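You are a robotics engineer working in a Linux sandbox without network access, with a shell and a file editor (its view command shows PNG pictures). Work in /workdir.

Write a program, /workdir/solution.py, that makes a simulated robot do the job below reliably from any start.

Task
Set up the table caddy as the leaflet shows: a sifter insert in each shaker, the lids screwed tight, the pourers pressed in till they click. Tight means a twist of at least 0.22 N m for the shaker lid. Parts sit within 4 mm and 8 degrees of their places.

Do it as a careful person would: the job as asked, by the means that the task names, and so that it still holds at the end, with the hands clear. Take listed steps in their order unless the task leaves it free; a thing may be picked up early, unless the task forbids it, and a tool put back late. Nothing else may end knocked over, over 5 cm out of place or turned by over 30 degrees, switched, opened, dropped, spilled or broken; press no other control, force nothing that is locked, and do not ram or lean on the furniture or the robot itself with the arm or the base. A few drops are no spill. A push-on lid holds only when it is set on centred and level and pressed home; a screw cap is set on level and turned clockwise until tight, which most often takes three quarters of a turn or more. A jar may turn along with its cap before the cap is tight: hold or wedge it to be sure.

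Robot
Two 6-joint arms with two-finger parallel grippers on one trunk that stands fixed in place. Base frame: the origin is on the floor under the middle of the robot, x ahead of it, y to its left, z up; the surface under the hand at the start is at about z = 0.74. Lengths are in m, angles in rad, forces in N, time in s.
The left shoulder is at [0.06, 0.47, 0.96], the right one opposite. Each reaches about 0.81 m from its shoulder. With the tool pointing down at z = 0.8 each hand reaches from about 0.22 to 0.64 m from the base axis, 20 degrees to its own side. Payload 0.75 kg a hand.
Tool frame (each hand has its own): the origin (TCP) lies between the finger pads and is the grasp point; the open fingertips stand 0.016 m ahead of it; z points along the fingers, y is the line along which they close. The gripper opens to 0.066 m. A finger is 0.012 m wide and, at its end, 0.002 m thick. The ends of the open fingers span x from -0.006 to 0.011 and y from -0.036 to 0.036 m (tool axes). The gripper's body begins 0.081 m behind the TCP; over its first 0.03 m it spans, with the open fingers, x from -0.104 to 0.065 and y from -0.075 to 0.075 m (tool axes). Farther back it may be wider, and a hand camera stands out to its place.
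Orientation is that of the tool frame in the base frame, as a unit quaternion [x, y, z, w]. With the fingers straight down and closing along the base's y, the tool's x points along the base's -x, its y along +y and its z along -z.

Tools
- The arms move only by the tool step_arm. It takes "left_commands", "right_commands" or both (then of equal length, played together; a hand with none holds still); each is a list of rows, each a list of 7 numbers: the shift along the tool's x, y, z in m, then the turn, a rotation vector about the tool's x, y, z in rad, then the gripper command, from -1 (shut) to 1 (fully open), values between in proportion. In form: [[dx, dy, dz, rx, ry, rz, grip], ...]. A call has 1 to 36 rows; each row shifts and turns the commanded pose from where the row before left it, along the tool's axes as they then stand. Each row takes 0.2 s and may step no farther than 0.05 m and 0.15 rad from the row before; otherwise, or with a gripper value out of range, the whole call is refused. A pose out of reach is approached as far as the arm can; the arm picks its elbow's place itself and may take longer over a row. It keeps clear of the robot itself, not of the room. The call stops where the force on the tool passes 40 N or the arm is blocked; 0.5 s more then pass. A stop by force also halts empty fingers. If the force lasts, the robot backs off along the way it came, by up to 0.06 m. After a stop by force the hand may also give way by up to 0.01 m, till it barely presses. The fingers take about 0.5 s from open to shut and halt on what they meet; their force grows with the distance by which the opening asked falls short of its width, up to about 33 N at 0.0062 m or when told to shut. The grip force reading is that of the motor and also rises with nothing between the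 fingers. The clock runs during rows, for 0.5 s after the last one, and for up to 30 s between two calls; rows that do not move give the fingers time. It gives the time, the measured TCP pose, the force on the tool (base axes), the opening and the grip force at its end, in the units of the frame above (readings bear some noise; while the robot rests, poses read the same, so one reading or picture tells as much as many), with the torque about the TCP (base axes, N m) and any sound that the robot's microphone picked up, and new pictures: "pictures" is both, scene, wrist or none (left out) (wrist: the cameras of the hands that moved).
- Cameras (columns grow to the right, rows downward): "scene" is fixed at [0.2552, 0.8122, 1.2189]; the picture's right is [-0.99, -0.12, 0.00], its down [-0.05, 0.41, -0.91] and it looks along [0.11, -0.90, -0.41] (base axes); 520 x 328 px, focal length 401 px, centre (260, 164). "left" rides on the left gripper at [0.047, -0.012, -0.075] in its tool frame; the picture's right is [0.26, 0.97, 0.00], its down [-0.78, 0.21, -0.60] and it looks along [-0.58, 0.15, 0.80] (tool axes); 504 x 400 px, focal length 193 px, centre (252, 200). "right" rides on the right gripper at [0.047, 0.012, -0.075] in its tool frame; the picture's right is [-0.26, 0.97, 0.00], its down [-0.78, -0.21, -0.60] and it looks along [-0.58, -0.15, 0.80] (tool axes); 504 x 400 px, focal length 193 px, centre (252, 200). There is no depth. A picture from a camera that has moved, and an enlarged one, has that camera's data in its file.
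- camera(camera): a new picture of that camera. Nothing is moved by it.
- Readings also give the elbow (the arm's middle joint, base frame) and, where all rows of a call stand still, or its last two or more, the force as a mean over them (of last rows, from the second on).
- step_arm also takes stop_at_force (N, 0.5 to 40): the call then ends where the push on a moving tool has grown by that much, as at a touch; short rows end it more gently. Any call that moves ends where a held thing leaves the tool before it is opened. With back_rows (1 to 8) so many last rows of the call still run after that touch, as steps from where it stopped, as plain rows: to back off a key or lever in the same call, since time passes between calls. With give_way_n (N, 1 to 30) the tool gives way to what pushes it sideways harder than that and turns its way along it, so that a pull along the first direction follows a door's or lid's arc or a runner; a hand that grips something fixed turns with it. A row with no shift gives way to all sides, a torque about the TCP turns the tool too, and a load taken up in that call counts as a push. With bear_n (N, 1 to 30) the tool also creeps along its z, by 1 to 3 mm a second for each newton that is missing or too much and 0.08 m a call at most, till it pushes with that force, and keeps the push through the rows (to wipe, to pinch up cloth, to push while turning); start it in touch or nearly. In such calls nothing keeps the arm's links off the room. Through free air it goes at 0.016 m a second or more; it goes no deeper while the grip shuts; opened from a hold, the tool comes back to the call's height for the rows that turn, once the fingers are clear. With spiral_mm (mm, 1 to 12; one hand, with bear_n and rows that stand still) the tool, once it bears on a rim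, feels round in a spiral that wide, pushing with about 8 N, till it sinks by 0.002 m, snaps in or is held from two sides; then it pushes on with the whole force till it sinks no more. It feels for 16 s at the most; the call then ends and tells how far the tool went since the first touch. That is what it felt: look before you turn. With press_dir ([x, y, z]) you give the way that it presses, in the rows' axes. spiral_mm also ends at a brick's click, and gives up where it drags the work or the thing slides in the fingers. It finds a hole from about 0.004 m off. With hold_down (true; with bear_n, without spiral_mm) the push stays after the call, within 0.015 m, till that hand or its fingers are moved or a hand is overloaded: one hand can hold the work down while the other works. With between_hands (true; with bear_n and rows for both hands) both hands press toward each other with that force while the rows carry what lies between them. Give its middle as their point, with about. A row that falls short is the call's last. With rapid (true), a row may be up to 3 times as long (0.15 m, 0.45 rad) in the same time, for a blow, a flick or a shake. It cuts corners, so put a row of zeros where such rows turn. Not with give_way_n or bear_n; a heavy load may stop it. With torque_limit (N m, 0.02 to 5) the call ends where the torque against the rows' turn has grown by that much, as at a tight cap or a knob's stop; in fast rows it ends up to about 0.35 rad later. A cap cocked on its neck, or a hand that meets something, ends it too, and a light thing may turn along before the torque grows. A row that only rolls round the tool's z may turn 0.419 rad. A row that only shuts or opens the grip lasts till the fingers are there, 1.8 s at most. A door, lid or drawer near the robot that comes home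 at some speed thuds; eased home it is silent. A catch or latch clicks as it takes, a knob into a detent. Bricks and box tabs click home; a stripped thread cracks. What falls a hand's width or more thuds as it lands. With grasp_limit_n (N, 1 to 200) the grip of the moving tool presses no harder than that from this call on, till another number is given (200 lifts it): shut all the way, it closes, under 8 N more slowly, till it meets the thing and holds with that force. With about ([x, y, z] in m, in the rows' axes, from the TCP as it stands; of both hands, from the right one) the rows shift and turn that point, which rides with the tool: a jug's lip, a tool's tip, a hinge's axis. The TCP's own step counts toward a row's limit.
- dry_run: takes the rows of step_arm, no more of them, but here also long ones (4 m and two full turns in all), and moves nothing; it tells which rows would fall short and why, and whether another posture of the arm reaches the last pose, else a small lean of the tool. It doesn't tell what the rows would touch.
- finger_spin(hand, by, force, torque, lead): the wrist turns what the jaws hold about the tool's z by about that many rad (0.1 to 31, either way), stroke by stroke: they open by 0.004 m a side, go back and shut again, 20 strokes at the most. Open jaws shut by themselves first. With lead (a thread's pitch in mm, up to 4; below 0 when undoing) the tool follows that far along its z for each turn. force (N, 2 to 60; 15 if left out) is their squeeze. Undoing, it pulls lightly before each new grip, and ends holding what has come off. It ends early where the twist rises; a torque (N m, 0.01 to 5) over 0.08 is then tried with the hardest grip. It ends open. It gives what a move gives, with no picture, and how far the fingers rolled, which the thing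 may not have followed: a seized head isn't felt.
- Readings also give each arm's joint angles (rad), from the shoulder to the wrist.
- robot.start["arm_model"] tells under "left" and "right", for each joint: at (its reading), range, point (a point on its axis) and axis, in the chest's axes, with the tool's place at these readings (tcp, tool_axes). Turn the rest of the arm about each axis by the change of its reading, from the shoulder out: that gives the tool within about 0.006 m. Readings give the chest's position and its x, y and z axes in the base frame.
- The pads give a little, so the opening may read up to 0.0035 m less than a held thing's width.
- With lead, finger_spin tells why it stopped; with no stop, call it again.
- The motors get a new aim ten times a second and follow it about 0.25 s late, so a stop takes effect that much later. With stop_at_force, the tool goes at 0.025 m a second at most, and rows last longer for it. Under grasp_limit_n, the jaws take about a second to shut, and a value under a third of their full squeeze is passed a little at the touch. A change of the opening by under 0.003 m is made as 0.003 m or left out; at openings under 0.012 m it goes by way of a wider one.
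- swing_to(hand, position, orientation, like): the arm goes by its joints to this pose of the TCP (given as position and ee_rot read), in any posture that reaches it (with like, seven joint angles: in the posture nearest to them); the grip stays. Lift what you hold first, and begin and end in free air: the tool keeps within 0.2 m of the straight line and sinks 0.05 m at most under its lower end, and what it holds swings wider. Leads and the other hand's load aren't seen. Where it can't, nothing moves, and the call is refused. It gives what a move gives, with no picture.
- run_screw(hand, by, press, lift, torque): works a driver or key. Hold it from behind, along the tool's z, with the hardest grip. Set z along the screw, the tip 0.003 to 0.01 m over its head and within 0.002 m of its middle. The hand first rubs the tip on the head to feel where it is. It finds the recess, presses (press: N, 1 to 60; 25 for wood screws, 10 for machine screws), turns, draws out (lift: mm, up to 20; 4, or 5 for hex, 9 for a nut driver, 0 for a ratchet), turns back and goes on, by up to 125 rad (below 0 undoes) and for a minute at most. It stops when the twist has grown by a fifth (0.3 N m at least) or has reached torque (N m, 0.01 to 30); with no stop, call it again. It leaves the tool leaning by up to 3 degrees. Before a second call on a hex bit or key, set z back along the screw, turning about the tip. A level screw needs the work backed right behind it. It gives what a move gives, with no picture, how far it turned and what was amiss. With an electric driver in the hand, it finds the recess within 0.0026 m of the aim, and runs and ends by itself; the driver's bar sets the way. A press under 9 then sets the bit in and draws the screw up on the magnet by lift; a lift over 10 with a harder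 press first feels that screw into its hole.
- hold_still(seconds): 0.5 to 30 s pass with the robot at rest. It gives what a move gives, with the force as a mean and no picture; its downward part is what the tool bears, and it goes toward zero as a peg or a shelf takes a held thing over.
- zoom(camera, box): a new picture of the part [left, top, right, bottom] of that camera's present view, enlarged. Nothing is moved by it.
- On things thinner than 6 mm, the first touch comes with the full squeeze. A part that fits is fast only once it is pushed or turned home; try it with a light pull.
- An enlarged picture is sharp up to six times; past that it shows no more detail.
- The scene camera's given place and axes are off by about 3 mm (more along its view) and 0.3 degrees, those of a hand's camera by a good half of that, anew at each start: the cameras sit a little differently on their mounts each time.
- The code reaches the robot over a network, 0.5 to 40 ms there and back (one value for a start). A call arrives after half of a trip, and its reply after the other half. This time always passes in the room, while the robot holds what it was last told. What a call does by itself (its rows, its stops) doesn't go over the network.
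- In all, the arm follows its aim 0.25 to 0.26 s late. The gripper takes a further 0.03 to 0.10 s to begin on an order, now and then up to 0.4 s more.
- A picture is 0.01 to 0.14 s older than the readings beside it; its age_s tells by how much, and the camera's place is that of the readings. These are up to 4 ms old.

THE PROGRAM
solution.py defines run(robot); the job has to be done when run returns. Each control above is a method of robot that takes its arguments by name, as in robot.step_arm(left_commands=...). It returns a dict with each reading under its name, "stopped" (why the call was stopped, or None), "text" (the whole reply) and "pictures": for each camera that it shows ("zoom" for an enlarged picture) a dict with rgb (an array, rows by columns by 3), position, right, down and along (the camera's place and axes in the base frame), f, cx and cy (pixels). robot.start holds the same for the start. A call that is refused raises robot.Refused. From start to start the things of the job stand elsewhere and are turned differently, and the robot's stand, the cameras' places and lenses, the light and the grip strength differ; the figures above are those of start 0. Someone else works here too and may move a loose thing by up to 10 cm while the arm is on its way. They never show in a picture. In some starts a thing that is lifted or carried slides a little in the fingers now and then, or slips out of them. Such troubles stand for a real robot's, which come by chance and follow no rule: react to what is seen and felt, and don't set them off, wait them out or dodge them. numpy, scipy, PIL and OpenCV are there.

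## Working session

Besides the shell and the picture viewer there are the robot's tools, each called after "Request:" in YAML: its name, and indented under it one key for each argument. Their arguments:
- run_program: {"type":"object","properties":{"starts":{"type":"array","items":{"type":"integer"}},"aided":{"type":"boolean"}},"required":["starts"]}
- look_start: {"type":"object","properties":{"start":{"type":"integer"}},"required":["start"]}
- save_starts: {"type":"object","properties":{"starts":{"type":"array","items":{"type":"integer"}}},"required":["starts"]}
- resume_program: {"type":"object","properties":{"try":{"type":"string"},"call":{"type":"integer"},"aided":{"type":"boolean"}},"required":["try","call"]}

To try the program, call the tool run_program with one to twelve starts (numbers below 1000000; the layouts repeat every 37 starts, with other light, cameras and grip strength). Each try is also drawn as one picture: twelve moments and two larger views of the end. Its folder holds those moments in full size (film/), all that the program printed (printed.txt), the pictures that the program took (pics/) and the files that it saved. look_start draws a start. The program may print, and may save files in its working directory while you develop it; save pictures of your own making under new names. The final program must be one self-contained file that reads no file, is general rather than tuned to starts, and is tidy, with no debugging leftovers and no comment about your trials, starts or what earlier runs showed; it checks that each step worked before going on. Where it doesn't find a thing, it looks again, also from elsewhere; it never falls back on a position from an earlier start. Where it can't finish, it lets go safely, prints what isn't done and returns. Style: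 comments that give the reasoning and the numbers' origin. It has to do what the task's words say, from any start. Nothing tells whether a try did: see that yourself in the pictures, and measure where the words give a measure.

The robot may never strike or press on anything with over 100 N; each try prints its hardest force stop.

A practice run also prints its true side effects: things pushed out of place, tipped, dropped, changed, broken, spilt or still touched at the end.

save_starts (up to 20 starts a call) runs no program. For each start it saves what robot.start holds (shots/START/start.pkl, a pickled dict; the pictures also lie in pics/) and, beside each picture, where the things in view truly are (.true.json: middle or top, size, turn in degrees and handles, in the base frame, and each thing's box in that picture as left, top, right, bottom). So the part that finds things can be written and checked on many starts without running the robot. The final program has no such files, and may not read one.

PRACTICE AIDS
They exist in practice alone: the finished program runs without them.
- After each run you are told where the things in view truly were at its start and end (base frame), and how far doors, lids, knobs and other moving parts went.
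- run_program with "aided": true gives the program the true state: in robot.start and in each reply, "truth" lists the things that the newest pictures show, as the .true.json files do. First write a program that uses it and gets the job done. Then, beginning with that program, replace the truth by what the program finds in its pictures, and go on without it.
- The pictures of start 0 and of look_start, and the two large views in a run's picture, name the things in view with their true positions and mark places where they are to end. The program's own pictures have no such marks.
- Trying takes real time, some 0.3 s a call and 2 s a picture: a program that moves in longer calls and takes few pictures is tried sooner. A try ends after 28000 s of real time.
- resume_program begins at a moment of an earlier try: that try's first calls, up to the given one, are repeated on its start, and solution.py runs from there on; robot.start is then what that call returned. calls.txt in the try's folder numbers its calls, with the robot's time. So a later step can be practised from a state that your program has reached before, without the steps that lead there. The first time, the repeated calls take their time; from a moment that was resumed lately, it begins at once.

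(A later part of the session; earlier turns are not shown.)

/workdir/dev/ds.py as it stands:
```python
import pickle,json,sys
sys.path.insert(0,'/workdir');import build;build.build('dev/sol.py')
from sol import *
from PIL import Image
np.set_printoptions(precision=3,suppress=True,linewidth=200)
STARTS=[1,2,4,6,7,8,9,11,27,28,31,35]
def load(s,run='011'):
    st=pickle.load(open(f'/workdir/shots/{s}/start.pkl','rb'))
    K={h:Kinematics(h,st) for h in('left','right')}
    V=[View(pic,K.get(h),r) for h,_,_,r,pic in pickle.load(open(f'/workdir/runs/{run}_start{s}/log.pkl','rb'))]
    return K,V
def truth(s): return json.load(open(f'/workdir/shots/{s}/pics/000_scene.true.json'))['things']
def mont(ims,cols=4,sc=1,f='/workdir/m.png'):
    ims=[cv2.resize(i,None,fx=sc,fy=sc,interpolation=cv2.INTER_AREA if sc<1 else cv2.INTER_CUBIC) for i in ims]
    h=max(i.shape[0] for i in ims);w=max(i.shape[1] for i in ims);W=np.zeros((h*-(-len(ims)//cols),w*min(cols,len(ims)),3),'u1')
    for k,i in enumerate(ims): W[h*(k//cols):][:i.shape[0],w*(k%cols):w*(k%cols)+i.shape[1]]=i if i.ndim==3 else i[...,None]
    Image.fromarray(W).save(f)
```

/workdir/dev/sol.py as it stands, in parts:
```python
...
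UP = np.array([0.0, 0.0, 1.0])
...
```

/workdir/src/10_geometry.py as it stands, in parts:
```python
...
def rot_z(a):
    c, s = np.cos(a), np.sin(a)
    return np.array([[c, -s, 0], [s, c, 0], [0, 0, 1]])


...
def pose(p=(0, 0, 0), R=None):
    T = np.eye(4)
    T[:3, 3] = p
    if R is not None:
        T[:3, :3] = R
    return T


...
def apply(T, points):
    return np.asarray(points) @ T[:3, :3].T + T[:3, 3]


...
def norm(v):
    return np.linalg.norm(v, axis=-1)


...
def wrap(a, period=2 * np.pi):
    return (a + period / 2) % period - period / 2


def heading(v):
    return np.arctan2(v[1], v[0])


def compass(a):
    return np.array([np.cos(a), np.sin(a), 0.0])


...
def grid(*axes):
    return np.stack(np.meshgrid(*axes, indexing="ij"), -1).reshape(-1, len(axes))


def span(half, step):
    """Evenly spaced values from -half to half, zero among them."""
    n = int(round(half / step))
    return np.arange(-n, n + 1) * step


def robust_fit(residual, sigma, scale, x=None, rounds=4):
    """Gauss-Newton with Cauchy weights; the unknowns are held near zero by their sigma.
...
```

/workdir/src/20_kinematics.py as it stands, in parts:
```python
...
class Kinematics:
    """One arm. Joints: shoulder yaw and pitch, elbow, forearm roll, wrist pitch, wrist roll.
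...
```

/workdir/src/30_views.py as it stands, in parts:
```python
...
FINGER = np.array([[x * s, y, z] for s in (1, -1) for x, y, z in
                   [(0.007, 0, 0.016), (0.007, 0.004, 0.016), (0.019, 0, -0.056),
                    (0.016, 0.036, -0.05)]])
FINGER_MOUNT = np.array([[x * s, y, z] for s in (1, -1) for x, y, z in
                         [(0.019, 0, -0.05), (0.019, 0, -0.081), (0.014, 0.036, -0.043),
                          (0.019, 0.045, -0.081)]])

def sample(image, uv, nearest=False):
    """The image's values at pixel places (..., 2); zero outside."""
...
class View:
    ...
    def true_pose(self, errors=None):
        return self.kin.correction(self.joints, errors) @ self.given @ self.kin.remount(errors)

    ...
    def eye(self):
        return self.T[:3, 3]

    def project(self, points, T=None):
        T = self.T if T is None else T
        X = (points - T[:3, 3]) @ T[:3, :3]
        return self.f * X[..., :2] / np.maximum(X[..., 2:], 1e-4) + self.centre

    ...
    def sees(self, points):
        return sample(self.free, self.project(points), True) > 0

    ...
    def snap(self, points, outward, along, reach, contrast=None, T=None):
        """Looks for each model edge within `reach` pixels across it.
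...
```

View /workdir/m.png

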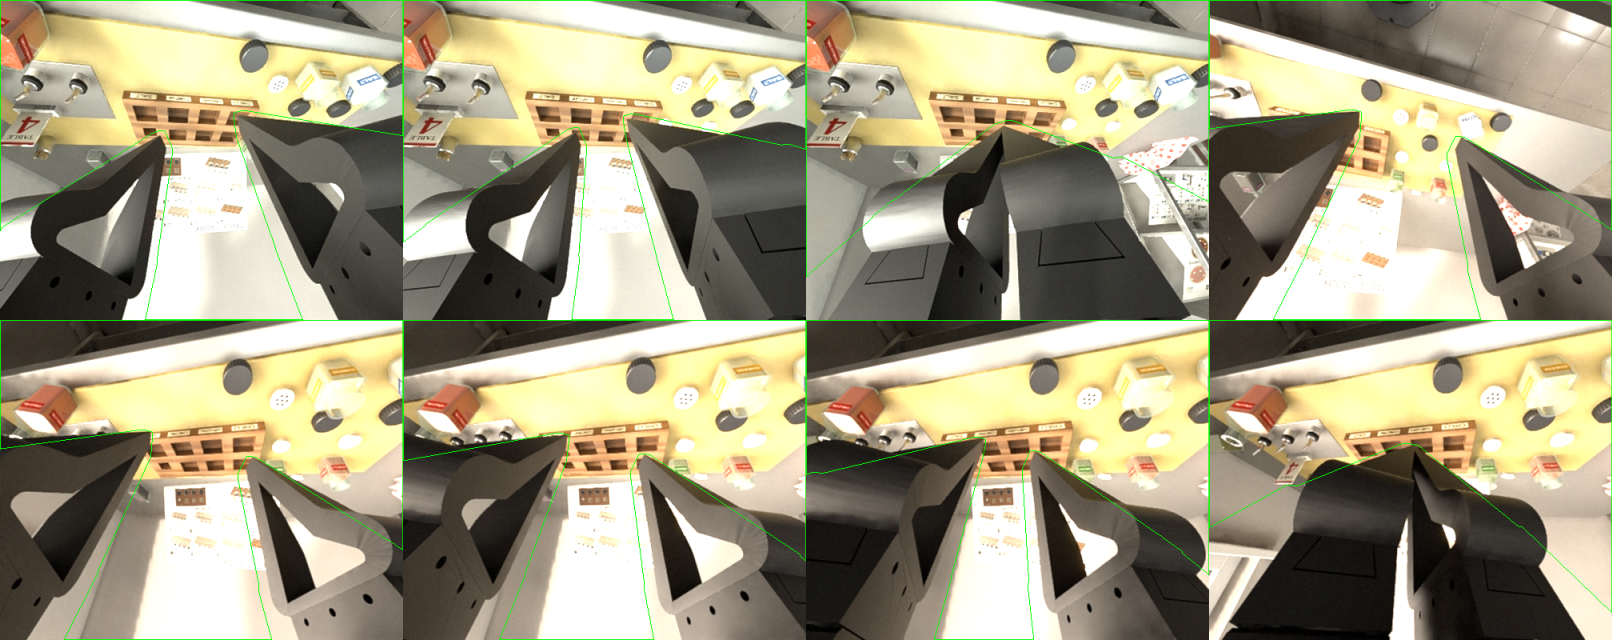

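```bash
cd /workdir; python3 - <<'E'
s=open('src/30_views.py').read()
s=s.replace("""[(0.019, 0, -0.05), (0.019, 0, -0.081), (0.014, 0.036, -0.043),
                          (0.019, 0.045, -0.081)]""","""[(0.019, 0.003, -0.056), (0.019, 0.003, -0.07), (0.02, 0.018, -0.047),
                          (0.02, 0.05, -0.047), (0.02, 0.05, -0.07)]""").replace("(0.019, 0, -0.056),","(0.018, 0.002, -0.056),")
open('src/30_views.py','w').write(s)
E
cat > src/40_calibration.py <<'E'
# ---------------------------------------------------------------- caddy, board and calibration
# Heights of the table and of the yellow board on it, and the caddy's measures. The caddy's
# frame lies in the middle of its top: x runs along the rows, y from the labels to the back.
TABLE_Z, BOARD_Z, CADDY_Z = 0.740, 0.754, 0.782
CADDY_SIZE = np.array([0.29, 0.16])
# Each place as the leaflet shows it: x, y, length and width of the opening.
PLACES = {
    "chilli flakes": (-0.105, -0.042, 0.0465, 0.0465), "oregano": (-0.035, -0.042, 0.0465, 0.0465),
    "cheese": (0.035, -0.042, 0.0465, 0.0465), "salt": (0.105, -0.042, 0.0465, 0.0465),
    "olive oil": (-0.105, 0.030, 0.0465, 0.0465), "chilli oil": (-0.035, 0.030, 0.0465, 0.0465),
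    "vinegar": (0.035, 0.030, 0.0465, 0.0465), "toothpicks": (0.105, 0.020, 0.031, 0.031),
    "card": (0.105, 0.0645, 0.0575, 0.0035),
}
BRIGHTER = np.ones(3) / 3
LESS_YELLOW = np.array([-0.5, -0.5, 1.0])


def rectangle(x, y, length, width, step):
    """Points round a level rectangle, with their outward normals."""
    points, normals = [], []
    for k in range(4):
        n, t = compass(k * np.pi / 2), compass((k + 1) * np.pi / 2)
        half, side = (length / 2, width) if k % 2 == 0 else (width / 2, length)
        for s in span(max(side / 2 - step * 0.7, 0), step):
            points.append([x, y, 0] + n * half + t * s)
            normals.append(n)
    return np.array(points), np.array(normals)


POCKET_EDGES = [np.vstack(a) for a in zip(*(rectangle(*p, 0.008) for p in PLACES.values()))]


def flat_pose(x, y, yaw, z):
    return pose([x, y, z], rot_z(yaw))


def yellowness(view):
    """1 on the board. It is the only large yellow thing, so its colour needs no fixed value."""
    c = np.log(cv2.GaussianBlur(view.rgb, (0, 0), 1.0).astype(np.float32) + 6)
    warm, red = c[..., 1] - c[..., 2], c[..., 0] - c[..., 1]
    board = (warm > 0.25) & (red < 0.45 * warm) & (red > -0.15 * warm) & (view.free > 0)
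    wood = (warm > 0.1) & (red > 0.6 * warm) & (red < 3 * warm) & (red > 0.17) & (view.free > 0)
    return board, wood


def from_above(views, masks, z, corner, shape, step):
    """For each cell of a level grid, the share of the views in which a mask covers it."""
    cells = grid(corner[0] + np.arange(shape[0]) * step, corner[1] + np.arange(shape[1]) * step, [z])
    hits, seen = np.zeros(len(cells)), np.zeros(len(cells))
    for view, mask in zip(views, masks):
        uv = view.project(cells)
        weight = sample(view.free, uv, True) / norm(cells - view.eye) ** 2
        hits += weight * sample(mask.astype(np.uint8), uv, True)
        seen += weight
    return (hits / (seen + 1)).reshape(shape).astype(np.float32)


def largest_box(share, corner, step, grow):
    """Middle, heading of the long side and sides of the box round the largest patch."""
    mask = cv2.morphologyEx((share > 0.4).astype(np.uint8), cv2.MORPH_OPEN, np.ones((3, 3)))
    mask = cv2.morphologyEx(mask, cv2.MORPH_CLOSE, np.ones((grow, grow)))
    contours = cv2.findContours(mask, cv2.RETR_EXTERNAL, cv2.CHAIN_APPROX_NONE)[0]
    if not contours:
        return None
    corners = cv2.boxPoints(cv2.minAreaRect(max(contours, key=cv2.contourArea)))[:, ::-1] * step
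    short, long = sorted([corners[1] - corners[0], corners[2] - corners[1]], key=norm)
    return np.r_[corners.mean(0) + corner, heading(long), norm(long), norm(short)]


def pocket_match(view, caddies):
    """How well the pockets' rims, dark inside, show at each of these caddy poses."""
    points, normals = POCKET_EDGES
    sides = [view.project(np.einsum("kij,nj->kni", caddies[:, :3, :3], points + s * normals)
                          + caddies[:, None, :3, 3]) for s in (0.002, -0.002)]
    grey = np.log(cv2.GaussianBlur(view.rgb[..., 0], (0, 0), 0.7).astype(np.float32) + 12)
    step = np.clip(sample(grey, sides[0]) - sample(grey, sides[1]), -0.2, 0.2)
    return (step * sample(view.free, sides[0], True) * sample(view.free, sides[1], True)).sum(1)


def search_caddy(view, x, y, yaw, far, turn):
    """The best match near a guess, first in steps of 4 mm and then of 1.5 mm."""
    for shifts, turns in ((span(far, 0.004), span(turn, 0.04)), (span(0.003, 0.0015), span(0.03, 0.015))):
        tries = grid(x + shifts, y + shifts, yaw + turns)
        scores = pocket_match(view, np.array([flat_pose(*t, CADDY_Z) for t in tries]))
        x, y, yaw = tries[scores.argmax()]
    return scores.max(), flat_pose(x, y, yaw, CADDY_Z)


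def board_edges(view, board):
    """The board's outline as this view has it: its foot where the side shows, else its top."""
    T = flat_pose(*board[:3], BOARD_Z)
    corners, normals = rectangle(0, 0, 1, 1, 0.025)
    side_shows = ((view.eye - apply(T, corners * [*board[3:], 0])) * (normals @ T[:3, :3].T)).sum(1) > 0
    return corners - np.outer(side_shows, UP) * (BOARD_Z - TABLE_Z), normals @ T[:3, :3].T


def on_board(board, points):
    return apply(flat_pose(*board[:3], BOARD_Z), points * [*board[3:], 1])


def calibrate(views, kins):
    """Finds caddy and board, and with them the arms' errors, from all the views together.

    Returns the caddy's pose and the board (x, y, heading, length, width), or None."""
    views = [v for v in views if v.kin]
    corner, shape, step = np.array([0.15, -0.8]), (175, 375), 0.004
    boards, woods = zip(*(yellowness(v) for v in views))
    wood = from_above(views, woods, CADDY_Z, corner, shape, step)
    rough = largest_box(wood, corner, step, 5)
    board = largest_box(np.maximum(from_above(views, boards, BOARD_Z, corner, shape, step), wood), corner, step, 15)
    if rough is None or board is None:
        return None

    # Uncalibrated cameras disagree by up to 4 cm, so each view finds the pockets by itself.
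    # The slot and the small pocket tell the caddy's two ends apart.
    good = [v for v in views if v.sees(apply(flat_pose(*rough[:3], CADDY_Z), POCKET_EDGES[0])).mean() > 0.6
            and norm(v.eye[:2] - rough[:2]) < 0.27]
    matches = [[search_caddy(v, *rough[:2], rough[2] + flip, 0.04, 0.12) for v in good] for flip in (0, np.pi)]
    flip = int(np.argmax([sum(score for score, _ in m) for m in matches]))
    found = {v: T for v, (score, T) in zip(good, matches[flip]) if score > 8}
    if any(sum(v.kin is k for v in found) < 2 for k in kins):
        return None

    n = len(Kinematics.SIGMA)
    first = np.r_[np.zeros(2 * n), rough[:2], rough[2] + flip * np.pi, board]
    sigma = np.r_[Kinematics.SIGMA, Kinematics.SIGMA, 0.03, 0.03, 0.1, 0.03, 0.03, 0.1, 0.05, 0.05]

    def unpack(x):
        x = first + x
        return {k: x[i * n:][:n] for i, k in enumerate(kins)}, flat_pose(*x[2 * n:][:3], CADDY_Z), x[-5:]

    def residual(x):
        errors, caddy, board = unpack(x)
        cameras = {v: v.true_pose(errors[v.kin]) for v in views}
        return np.concatenate([
            ((v.project(apply(caddy, p) if pockets else on_board(board, p), cameras[v]) - uv) * normal).sum(1)
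            for v, pockets, p, uv, normal in edges])

    x = np.zeros(len(sigma))
    for k, (pocket_reach, board_reach) in enumerate([(3, 0), (4, 14), (3, 6), (2, 3), (2, 2)]):
        edges = []
        errors, caddy, board = unpack(x)
        for v in views:
            if k > 0 or v in found:
                T = caddy if k > 0 else found[v]
                p, out = POCKET_EDGES[0], POCKET_EDGES[1] @ T[:3, :3].T
                uv, normal, strength = v.snap(apply(T, p), out, np.cross(UP, out), pocket_reach, BRIGHTER)
                ok = (strength > 0.05) & (norm(apply(T, p) - v.eye) < 0.45)
                edges.append((v, True, p[ok], uv[ok], normal[ok]))
            if board_reach:
                p, out = board_edges(v, board)
                uv, normal, strength = v.snap(on_board(board, p), out, np.cross(UP, out), board_reach, LESS_YELLOW)
                ok = (strength > 0.1) & (norm(on_board(board, p) - v.eye) < 0.55)
                edges.append((v, False, p[ok], uv[ok], normal[ok]))
        for scale in ([20, 3, 1] if k == 0 else [pocket_reach / 2.5]):
            x, r, _ = robust_fit(residual, sigma, scale, x)
        errors, caddy, board = unpack(x)
        for kin in kins:
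            kin.errors = errors[kin]
        for v in views:
            v.T = v.true_pose()
    return (caddy, board, np.median(abs(r))) if np.median(abs(r)) < 0.7 else None
E
cd dev; cat > tcal.py <<'E'
from ds import *
import time
for s in STARTS:
    K,V=load(s);t=time.time()
    r=calibrate(V,list(K.values()))
    if r is None: print(s,'FAIL');continue
    c,b,m=r;T=truth(s);tr=T[0];cd=[x for x in T if x['name']=='table card'][0]
    print(s,'%.1fs med %.2f'%(time.time()-t,m),(c[:2,3]-tr['centre'][:2])*1e3,'%.1f'%np.degrees(wrap(heading(c[:,0])-np.radians(tr['yaw']))),b-[*cd['centre'][:2],0,0,0],*[k.errors[6:11]*1e3 for k in K.values()])
    pickle.dump(({h:k.errors for h,k in K.items()},c,b),open(f'cal{s}.pkl','wb'))
E
python3 tcal.py
```

```text
1 4.7s med 0.34 [-1.151 -1.624] 0.4 [0.028 0.328 1.542 0.88  0.419] [ 9.991 -8.276  0.688  3.333 -2.346] [ 0.931 -2.839  0.879  1.599 -0.266]
2 5.7s med 0.35 [12.09   2.903] 0.1 [0.035 0.333 1.575 0.882 0.381] [-3.503 22.072  1.271  1.693 -0.727] [ 6.226 11.993  1.132  0.094 -0.637]
4 6.9s med 0.16 [2.443 0.016] -0.1 [0.043 0.329 1.568 0.881 0.417] [ -1.941 -12.401  -0.504   1.963   2.686] [ 7.665  0.598 -0.755  0.559 -1.589]
6 6.9s med 0.17 [ 2.195 -3.975] -1.1 [0.05  0.326 1.563 0.881 0.432] [-5.89   2.773  1.211  1.578 -1.714] [-1.351  1.705 -1.128  0.485 -0.536]
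7 6.7s med 0.27 [-0.39  -2.494] -0.1 [0.028 0.298 1.579 0.943 0.441] [ 1.797 17.814  1.275  2.601 -5.622] [15.059 -0.415 -1.893  3.519 -0.156]
8 6.5s med 0.24 [-2.78  -2.659] -0.5 [0.044 0.327 1.569 0.879 0.427] [ 5.695 -0.278  0.689  0.621  0.527] [9.177 3.095 0.849 3.47  0.68 ]
9 6.5s med 0.20 [ 0.78 -2.65] -0.5 [0.045 0.326 1.564 0.881 0.423] [ 3.392 -8.488  2.347  2.446 -1.144] [ 1.851  4.01  -0.939  2.69  -1.867]
11 6.2s med 0.20 [4.419 1.126] -0.2 [0.055 0.33  1.572 0.883 0.437] [ 0.251 -1.194  0.833  0.34   0.114] [ 8.031  2.841  0.166  2.301 -1.378]
27 5.8s med 0.19 [10.3    0.267] -0.2 [0.003 0.275 1.568 0.989 0.319] [10.098 -1.65   0.324  1.158 -1.901] [-0.63  -9.57  -0.043  0.611  0.131]
28 FAIL
31 FAIL
35 6.5s med 0.18 [3.942 3.575] 0.5 [0.064 0.31  1.58  0.926 0.454] [1.042 0.719 0.558 4.648 3.042] [ 3.236  1.335 -1.182  0.292  1.696]
```

```bash
cd /workdir && ls && wc -l src/*.py dev/*.py
```

```text
build.py
dev
lst.py
lst2.py
m.png
mont.py
pics
runs
shots
solution.py
src
start0
  115 src/10_geometry.py
   81 src/20_kinematics.py
  104 src/30_views.py
  162 src/40_calibration.py
   17 dev/ds.py
   71 dev/fit0.py
   73 dev/kin.py
   37 dev/reg0.py
   30 dev/reg1.py
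  468 dev/sol.py
    9 dev/tcal.py
   17 dev/vis.py
 1184 total
```

```bash
cd /workdir && cat src/10_geometry.py src/20_kinematics.py src/30_views.py
```

```text
import itertools

import cv2
import numpy as np
from scipy.spatial.transform import Rotation

# ---------------------------------------------------------------- geometry
# A pose is a 4 x 4 matrix in the base frame. Lengths are in m, angles in rad.

UP = np.array([0.0, 0.0, 1.0])
DOWN = np.diag([-1.0, 1.0, -1.0])  # fingers down, closing along the base's y


def rot_x(a):
    c, s = np.cos(a), np.sin(a)
    return np.array([[1, 0, 0], [0, c, -s], [0, s, c]])


def rot_y(a):
    c, s = np.cos(a), np.sin(a)
    return np.array([[c, 0, s], [0, 1, 0], [-s, 0, c]])


def rot_z(a):
    c, s = np.cos(a), np.sin(a)
    return np.array([[c, -s, 0], [s, c, 0], [0, 0, 1]])


def rot(vector):
    return cv2.Rodrigues(np.array(vector, float))[0]


def rotvec(R):
    return Rotation.from_matrix(R).as_rotvec()


def pose(p=(0, 0, 0), R=None):
    T = np.eye(4)
    T[:3, 3] = p
    if R is not None:
        T[:3, :3] = R
    return T


def inv(T):
    return pose(-T[:3, :3].T @ T[:3, 3], T[:3, :3].T)


def apply(T, points):
    return np.asarray(points) @ T[:3, :3].T + T[:3, 3]


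def shifted(T, by):
    return pose(T[:3, 3] + by, T[:3, :3])


def nudged(T, twist):
    """T shifted by twist[:3] and turned about its origin by twist[3:], in base axes."""
    return pose(T[:3, 3] + twist[:3], rot(twist[3:]) @ T[:3, :3])


def between(A, B):
    """The twist that nudges A into B."""
    return np.r_[B[:3, 3] - A[:3, 3], rotvec(B[:3, :3] @ A[:3, :3].T)]


def norm(v):
    return np.linalg.norm(v, axis=-1)


def unit(v):
    return v / (norm(v)[..., None] + 1e-12)


def wrap(a, period=2 * np.pi):
    return (a + period / 2) % period - period / 2


def heading(v):
    return np.arctan2(v[1], v[0])


def compass(a):
    return np.array([np.cos(a), np.sin(a), 0.0])


def tool_axes(yaw, lean=0.0, towards=0.0):
    """Fingers down and turned by yaw, their tips then swung by lean towards a heading."""
    return rot(compass(towards - np.pi / 2) * lean) @ rot_z(yaw) @ DOWN


def grid(*axes):
    return np.stack(np.meshgrid(*axes, indexing="ij"), -1).reshape(-1, len(axes))


def span(half, step):
    """Evenly spaced values from -half to half, zero among them."""
    n = int(round(half / step))
    return np.arange(-n, n + 1) * step


def robust_fit(residual, sigma, scale, x=None, rounds=4):
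    """Gauss-Newton with Cauchy weights; the unknowns are held near zero by their sigma.

    Returns the unknowns, the last residuals and the unknowns' covariance."""
    sigma = np.asarray(sigma, float)
    u = np.zeros(len(sigma)) if x is None else x / sigma
    r = residual(u * sigma)
    J = np.array([(residual((u + 1e-3 * e) * sigma) - r) / 1e-3 for e in np.eye(len(u))]).T
    for _ in range(rounds):
        w = 1 / (scale ** 2 + r ** 2)
        H = (J.T * w) @ J + np.eye(len(u))
        u = u - np.linalg.solve(H, J.T @ (w * r) + u)
        r = residual(u * sigma)
    return u * sigma, r, np.linalg.inv(H) * np.outer(sigma, sigma)
# ---------------------------------------------------------------- the arms' kinematics
# Link lengths as robot.start["arm_model"] gives them. The upper arm has a 0.06 m dog-leg.
UPPER_ARM, FOREARM, HAND = 0.3059, 0.3, 0.1997
DOG_LEG = np.arctan2(0.06, 0.3)
LINK_TO_TOOL = np.array([[0.0, 0, 1], [0, 1, 0], [-1, 0, 0]])
# Joint ranges with a margin; the elbow also stays 0.2 rad short of a straight arm.
JOINT_LOW = np.array([-1.6, -1.0, DOG_LEG + 0.2, -2.2, 0.12, -2.95])
JOINT_HIGH = np.array([1.6, 1.17, 2.6, 2.2, 2.1, 2.95])


class Kinematics:
    """One arm. Joints: shoulder yaw and pitch, elbow, forearm roll, wrist pitch, wrist roll.

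    The true joints are the read ones plus constant offsets and a sag that grows with the
    reach. These, and how the camera sits on its mount, are in `errors` once calibrated."""

    # How large each error may be: six offsets, two sags, the camera's shift and turn.
    SIGMA = np.array([0.02, 0.012, 0.012, 0.05, 0.03, 0.04, 0.01, 0.01] + [0.002] * 3 + [0.003] * 3)

    def __init__(self, name, start):
        self.name = name
        self.side = -1 if name == "left" else 1  # the left arm is the right one mirrored
        self.shoulder = np.array(start["arm_model"][name]["point"][1]) + start["chest position"]
        self.errors = np.zeros(len(self.SIGMA))
        self.mount = inv(self.read_pose(start)) @ camera_pose(start["pictures"][name])

    def read_pose(self, reply):
        R = Rotation.from_quat(reply[self.name + "_ee_rot"]).as_matrix()
        return pose(reply[self.name + "_position"], R)

    def read_joints(self, reply):
        a, s = reply[self.name + "_joint angles"], self.side
        return np.array([s * a[0], a[1], a[3], s * a[4], a[5], s * a[6]])

    def links(self, q):
        """The elbow, the wrist and the tool's pose."""
        yaw, rise = rot_z(q[0]), np.pi / 2 - DOG_LEG - q[1]
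        forearm = yaw @ rot_y(q[1] + q[2] - np.pi / 2)
        elbow = self.shoulder + yaw @ [UPPER_ARM * np.cos(rise), 0, UPPER_ARM * np.sin(rise)]
        wrist = elbow + FOREARM * forearm[:, 0]
        R = forearm @ rot_x(q[3]) @ rot_y(q[4]) @ rot_x(q[5]) @ LINK_TO_TOOL
        return elbow, wrist, pose(wrist + HAND * R[:, 2], R)

    def forward(self, q):
        return self.links(q)[2]

    def inverse(self, T):
        """Elbow-up joints for poses (..., 4, 4); NaN where the wrist is out of reach."""
        R = T[..., :3, :3]
        w = T[..., :3, 3] - HAND * R[..., 2] - self.shoulder
        c = ((w ** 2).sum(-1) - UPPER_ARM ** 2 - FOREARM ** 2) / (2 * UPPER_ARM * FOREARM)
        bend = np.arccos(np.where(abs(c) < 1, c, np.nan))
        yaw = np.arctan2(w[..., 1], w[..., 0])
        rise = np.arctan2(w[..., 2], np.hypot(w[..., 0], w[..., 1])) + np.arctan2(
            FOREARM * np.sin(bend), UPPER_ARM + FOREARM * np.cos(bend))
        dip = bend - rise
        x = np.stack([np.cos(yaw) * np.cos(dip), np.sin(yaw) * np.cos(dip), -np.sin(dip)], -1)
        y = np.stack([-np.sin(yaw), np.cos(yaw), 0 * yaw], -1)
        M = np.stack([x, y, np.cross(x, y)], -2) @ R @ LINK_TO_TOOL.T
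        return np.stack([yaw, np.pi / 2 - DOG_LEG - rise, bend + DOG_LEG,
                         np.arctan2(M[..., 1, 0], -M[..., 2, 0]),
                         np.arccos(np.clip(M[..., 0, 0], -1, 1)),
                         np.arctan2(M[..., 0, 1], M[..., 0, 2])], -1)

    def offsets(self, q, errors=None):
        e = self.errors if errors is None else errors
        upper, fore = np.sin(q[1] + DOG_LEG), np.sin(q[1] + q[2])  # the links' lever arms
        return e[:6] + [0, e[6] * (upper + fore - 1.5), e[7] * (fore - 1), 0, 0, 0]

    def correction(self, q, errors=None):
        """What turns a pose read at the joints q into the true one."""
        return self.forward(q + self.offsets(q, errors)) @ inv(self.forward(q))

    def remount(self, errors=None):
        """The true camera in the frame of the given one."""
        e = self.errors if errors is None else errors
        return pose(e[8:11], rot(e[11:14]))

    def reaches(self, T):
        q = self.inverse(T) - self.errors[:6]
        return ((q > JOINT_LOW) & (q < JOINT_HIGH)).all(-1)
# ---------------------------------------------------------------- pictures

def camera_pose(picture):
    u, _, v = np.linalg.svd(np.array([picture["right"], picture["down"], picture["along"]]).T)
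    return pose(picture["position"], u @ v)


# The corners of one finger in tool axes, y counted from its pad, as the hand cameras show it.
FINGER = np.array([[x * s, y, z] for s in (1, -1) for x, y, z in
                   [(0.007, 0, 0.016), (0.007, 0.004, 0.016), (0.018, 0.002, -0.056),
                    (0.016, 0.036, -0.05)]])


FINGER_MOUNT = np.array([[x * s, y, z] for s in (1, -1) for x, y, z in
                         [(0.019, 0.003, -0.056), (0.019, 0.003, -0.07), (0.02, 0.018, -0.047),
                          (0.02, 0.05, -0.047), (0.02, 0.05, -0.07)]])


def sample(image, uv, nearest=False):
    """The image's values at pixel places (..., 2); zero outside."""
    n = uv.size // 2
    flat = np.zeros((-(-max(n, 1) // 1024) * 1024, 2), np.float32)  # remap wants short rows
    flat[:n] = uv.reshape(-1, 2)
    out = cv2.remap(image, flat.reshape(-1, 1024, 2), None,
                    cv2.INTER_NEAREST if nearest else cv2.INTER_LINEAR)
    return out.reshape(len(flat), -1)[:n].reshape(uv.shape[:-1] + image.shape[2:])


class View:
    """A picture with its camera. `free` is 0 where the camera's own fingers are."""

    def __init__(self, picture, kin=None, reply=None):
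        self.rgb = np.ascontiguousarray(picture["rgb"], np.uint8)
        self.f = picture["f"]
        self.centre = np.array([picture["cx"], picture["cy"]]) - 0.5  # pixel middles are whole
        self.given = self.T = camera_pose(picture)
        self.kin = kin
        self.free = np.ones(self.rgb.shape[:2], np.uint8)
        if kin:
            self.joints = kin.read_joints(reply)
            self.T = self.true_pose()
            self.mask_fingers(reply[kin.name + "_finger_gap"])

    def true_pose(self, errors=None):
        return self.kin.correction(self.joints, errors) @ self.given @ self.kin.remount(errors)

    def mask_fingers(self, gap):
        camera = self.kin.mount @ self.kin.remount()
        for side in (1, -1):
            for part in (FINGER, FINGER_MOUNT):
                uv = self.project((part + [0, gap / 2, 0]) * [1, side, 1], camera)
                hull = cv2.convexHull(np.clip(uv, -3e4, 3e4).astype(np.int32))
                cv2.fillConvexPoly(self.free, hull, 0)
        margin = 2 * int(0.02 * self.f) + 1  # 2 mm at the fingertips, for the mount's error
        self.free = cv2.erode(self.free, np.ones((margin, margin), np.uint8))

    @property
    def eye(self):
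        return self.T[:3, 3]

    def project(self, points, T=None):
        T = self.T if T is None else T
        X = (points - T[:3, 3]) @ T[:3, :3]
        return self.f * X[..., :2] / np.maximum(X[..., 2:], 1e-4) + self.centre

    def rays(self, uv):
        xy = (np.asarray(uv, float) - self.centre) / self.f
        return np.concatenate([xy, np.ones_like(xy[..., :1])], -1) @ self.T[:3, :3].T

    def on_level(self, uv, z):
        d = self.rays(uv)
        return self.eye + d * (z - self.eye[2]) / np.minimum(d[..., 2:], -1e-3)

    def sees(self, points):
        return sample(self.free, self.project(points), True) > 0

    def pixel_size(self, point):
        return max((point - self.eye) @ self.T[:3, 2], 0.02) / self.f

    def colours(self, uv):
        """Log colours: a step in them is the same in bright and in dim light."""
        return np.log(sample(self.rgb, uv).astype(np.float32) + 12)

    def snap(self, points, outward, along, reach, contrast=None, T=None):
        """Looks for each model edge within `reach` pixels across it.

        contrast is the expected step of log colour going outward; without it any step counts.
        Returns the pixels found, the edges' normals there and the steps' strengths."""
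        uv = self.project(points, T)
        t = unit(self.project(points + 1e-3 * along, T) - uv)
        n = np.stack([t[:, 1], -t[:, 0]], 1)
        n *= np.sign(((self.project(points + 1e-3 * outward, T) - uv) * n).sum(1))[:, None]
        pitch = max(0.5, reach / 10)
        s = span(reach + 3 * pitch, pitch)
        line = uv[:, None] + n[:, None] * s[:, None]
        c = sum(self.colours(line + k * pitch * t[:, None]) for k in (-2, 0, 2)) / 3
        d = c[:, 4:] + c[:, 3:-1] - c[:, 1:-3] - c[:, :-4]
        step = norm(d) / 3.5 if contrast is None else (d * contrast[..., None, :]).sum(2) / 2
        s = s[2:-2]
        k = (step * np.exp(-0.5 * (s / reach) ** 2))[:, 1:-1].argmax(1) + 1
        a, b, c = (step[np.arange(len(k)), k + j] for j in (-1, 0, 1))
        offset = s[k] + pitch * np.clip((a - c) / np.minimum(2 * (a - 2 * b + c), -1e-6), -1, 1)
        clear = sample(self.free, line[:, ::3], True).min(1) > 0
        return uv + n * offset[:, None], n, b * clear
```

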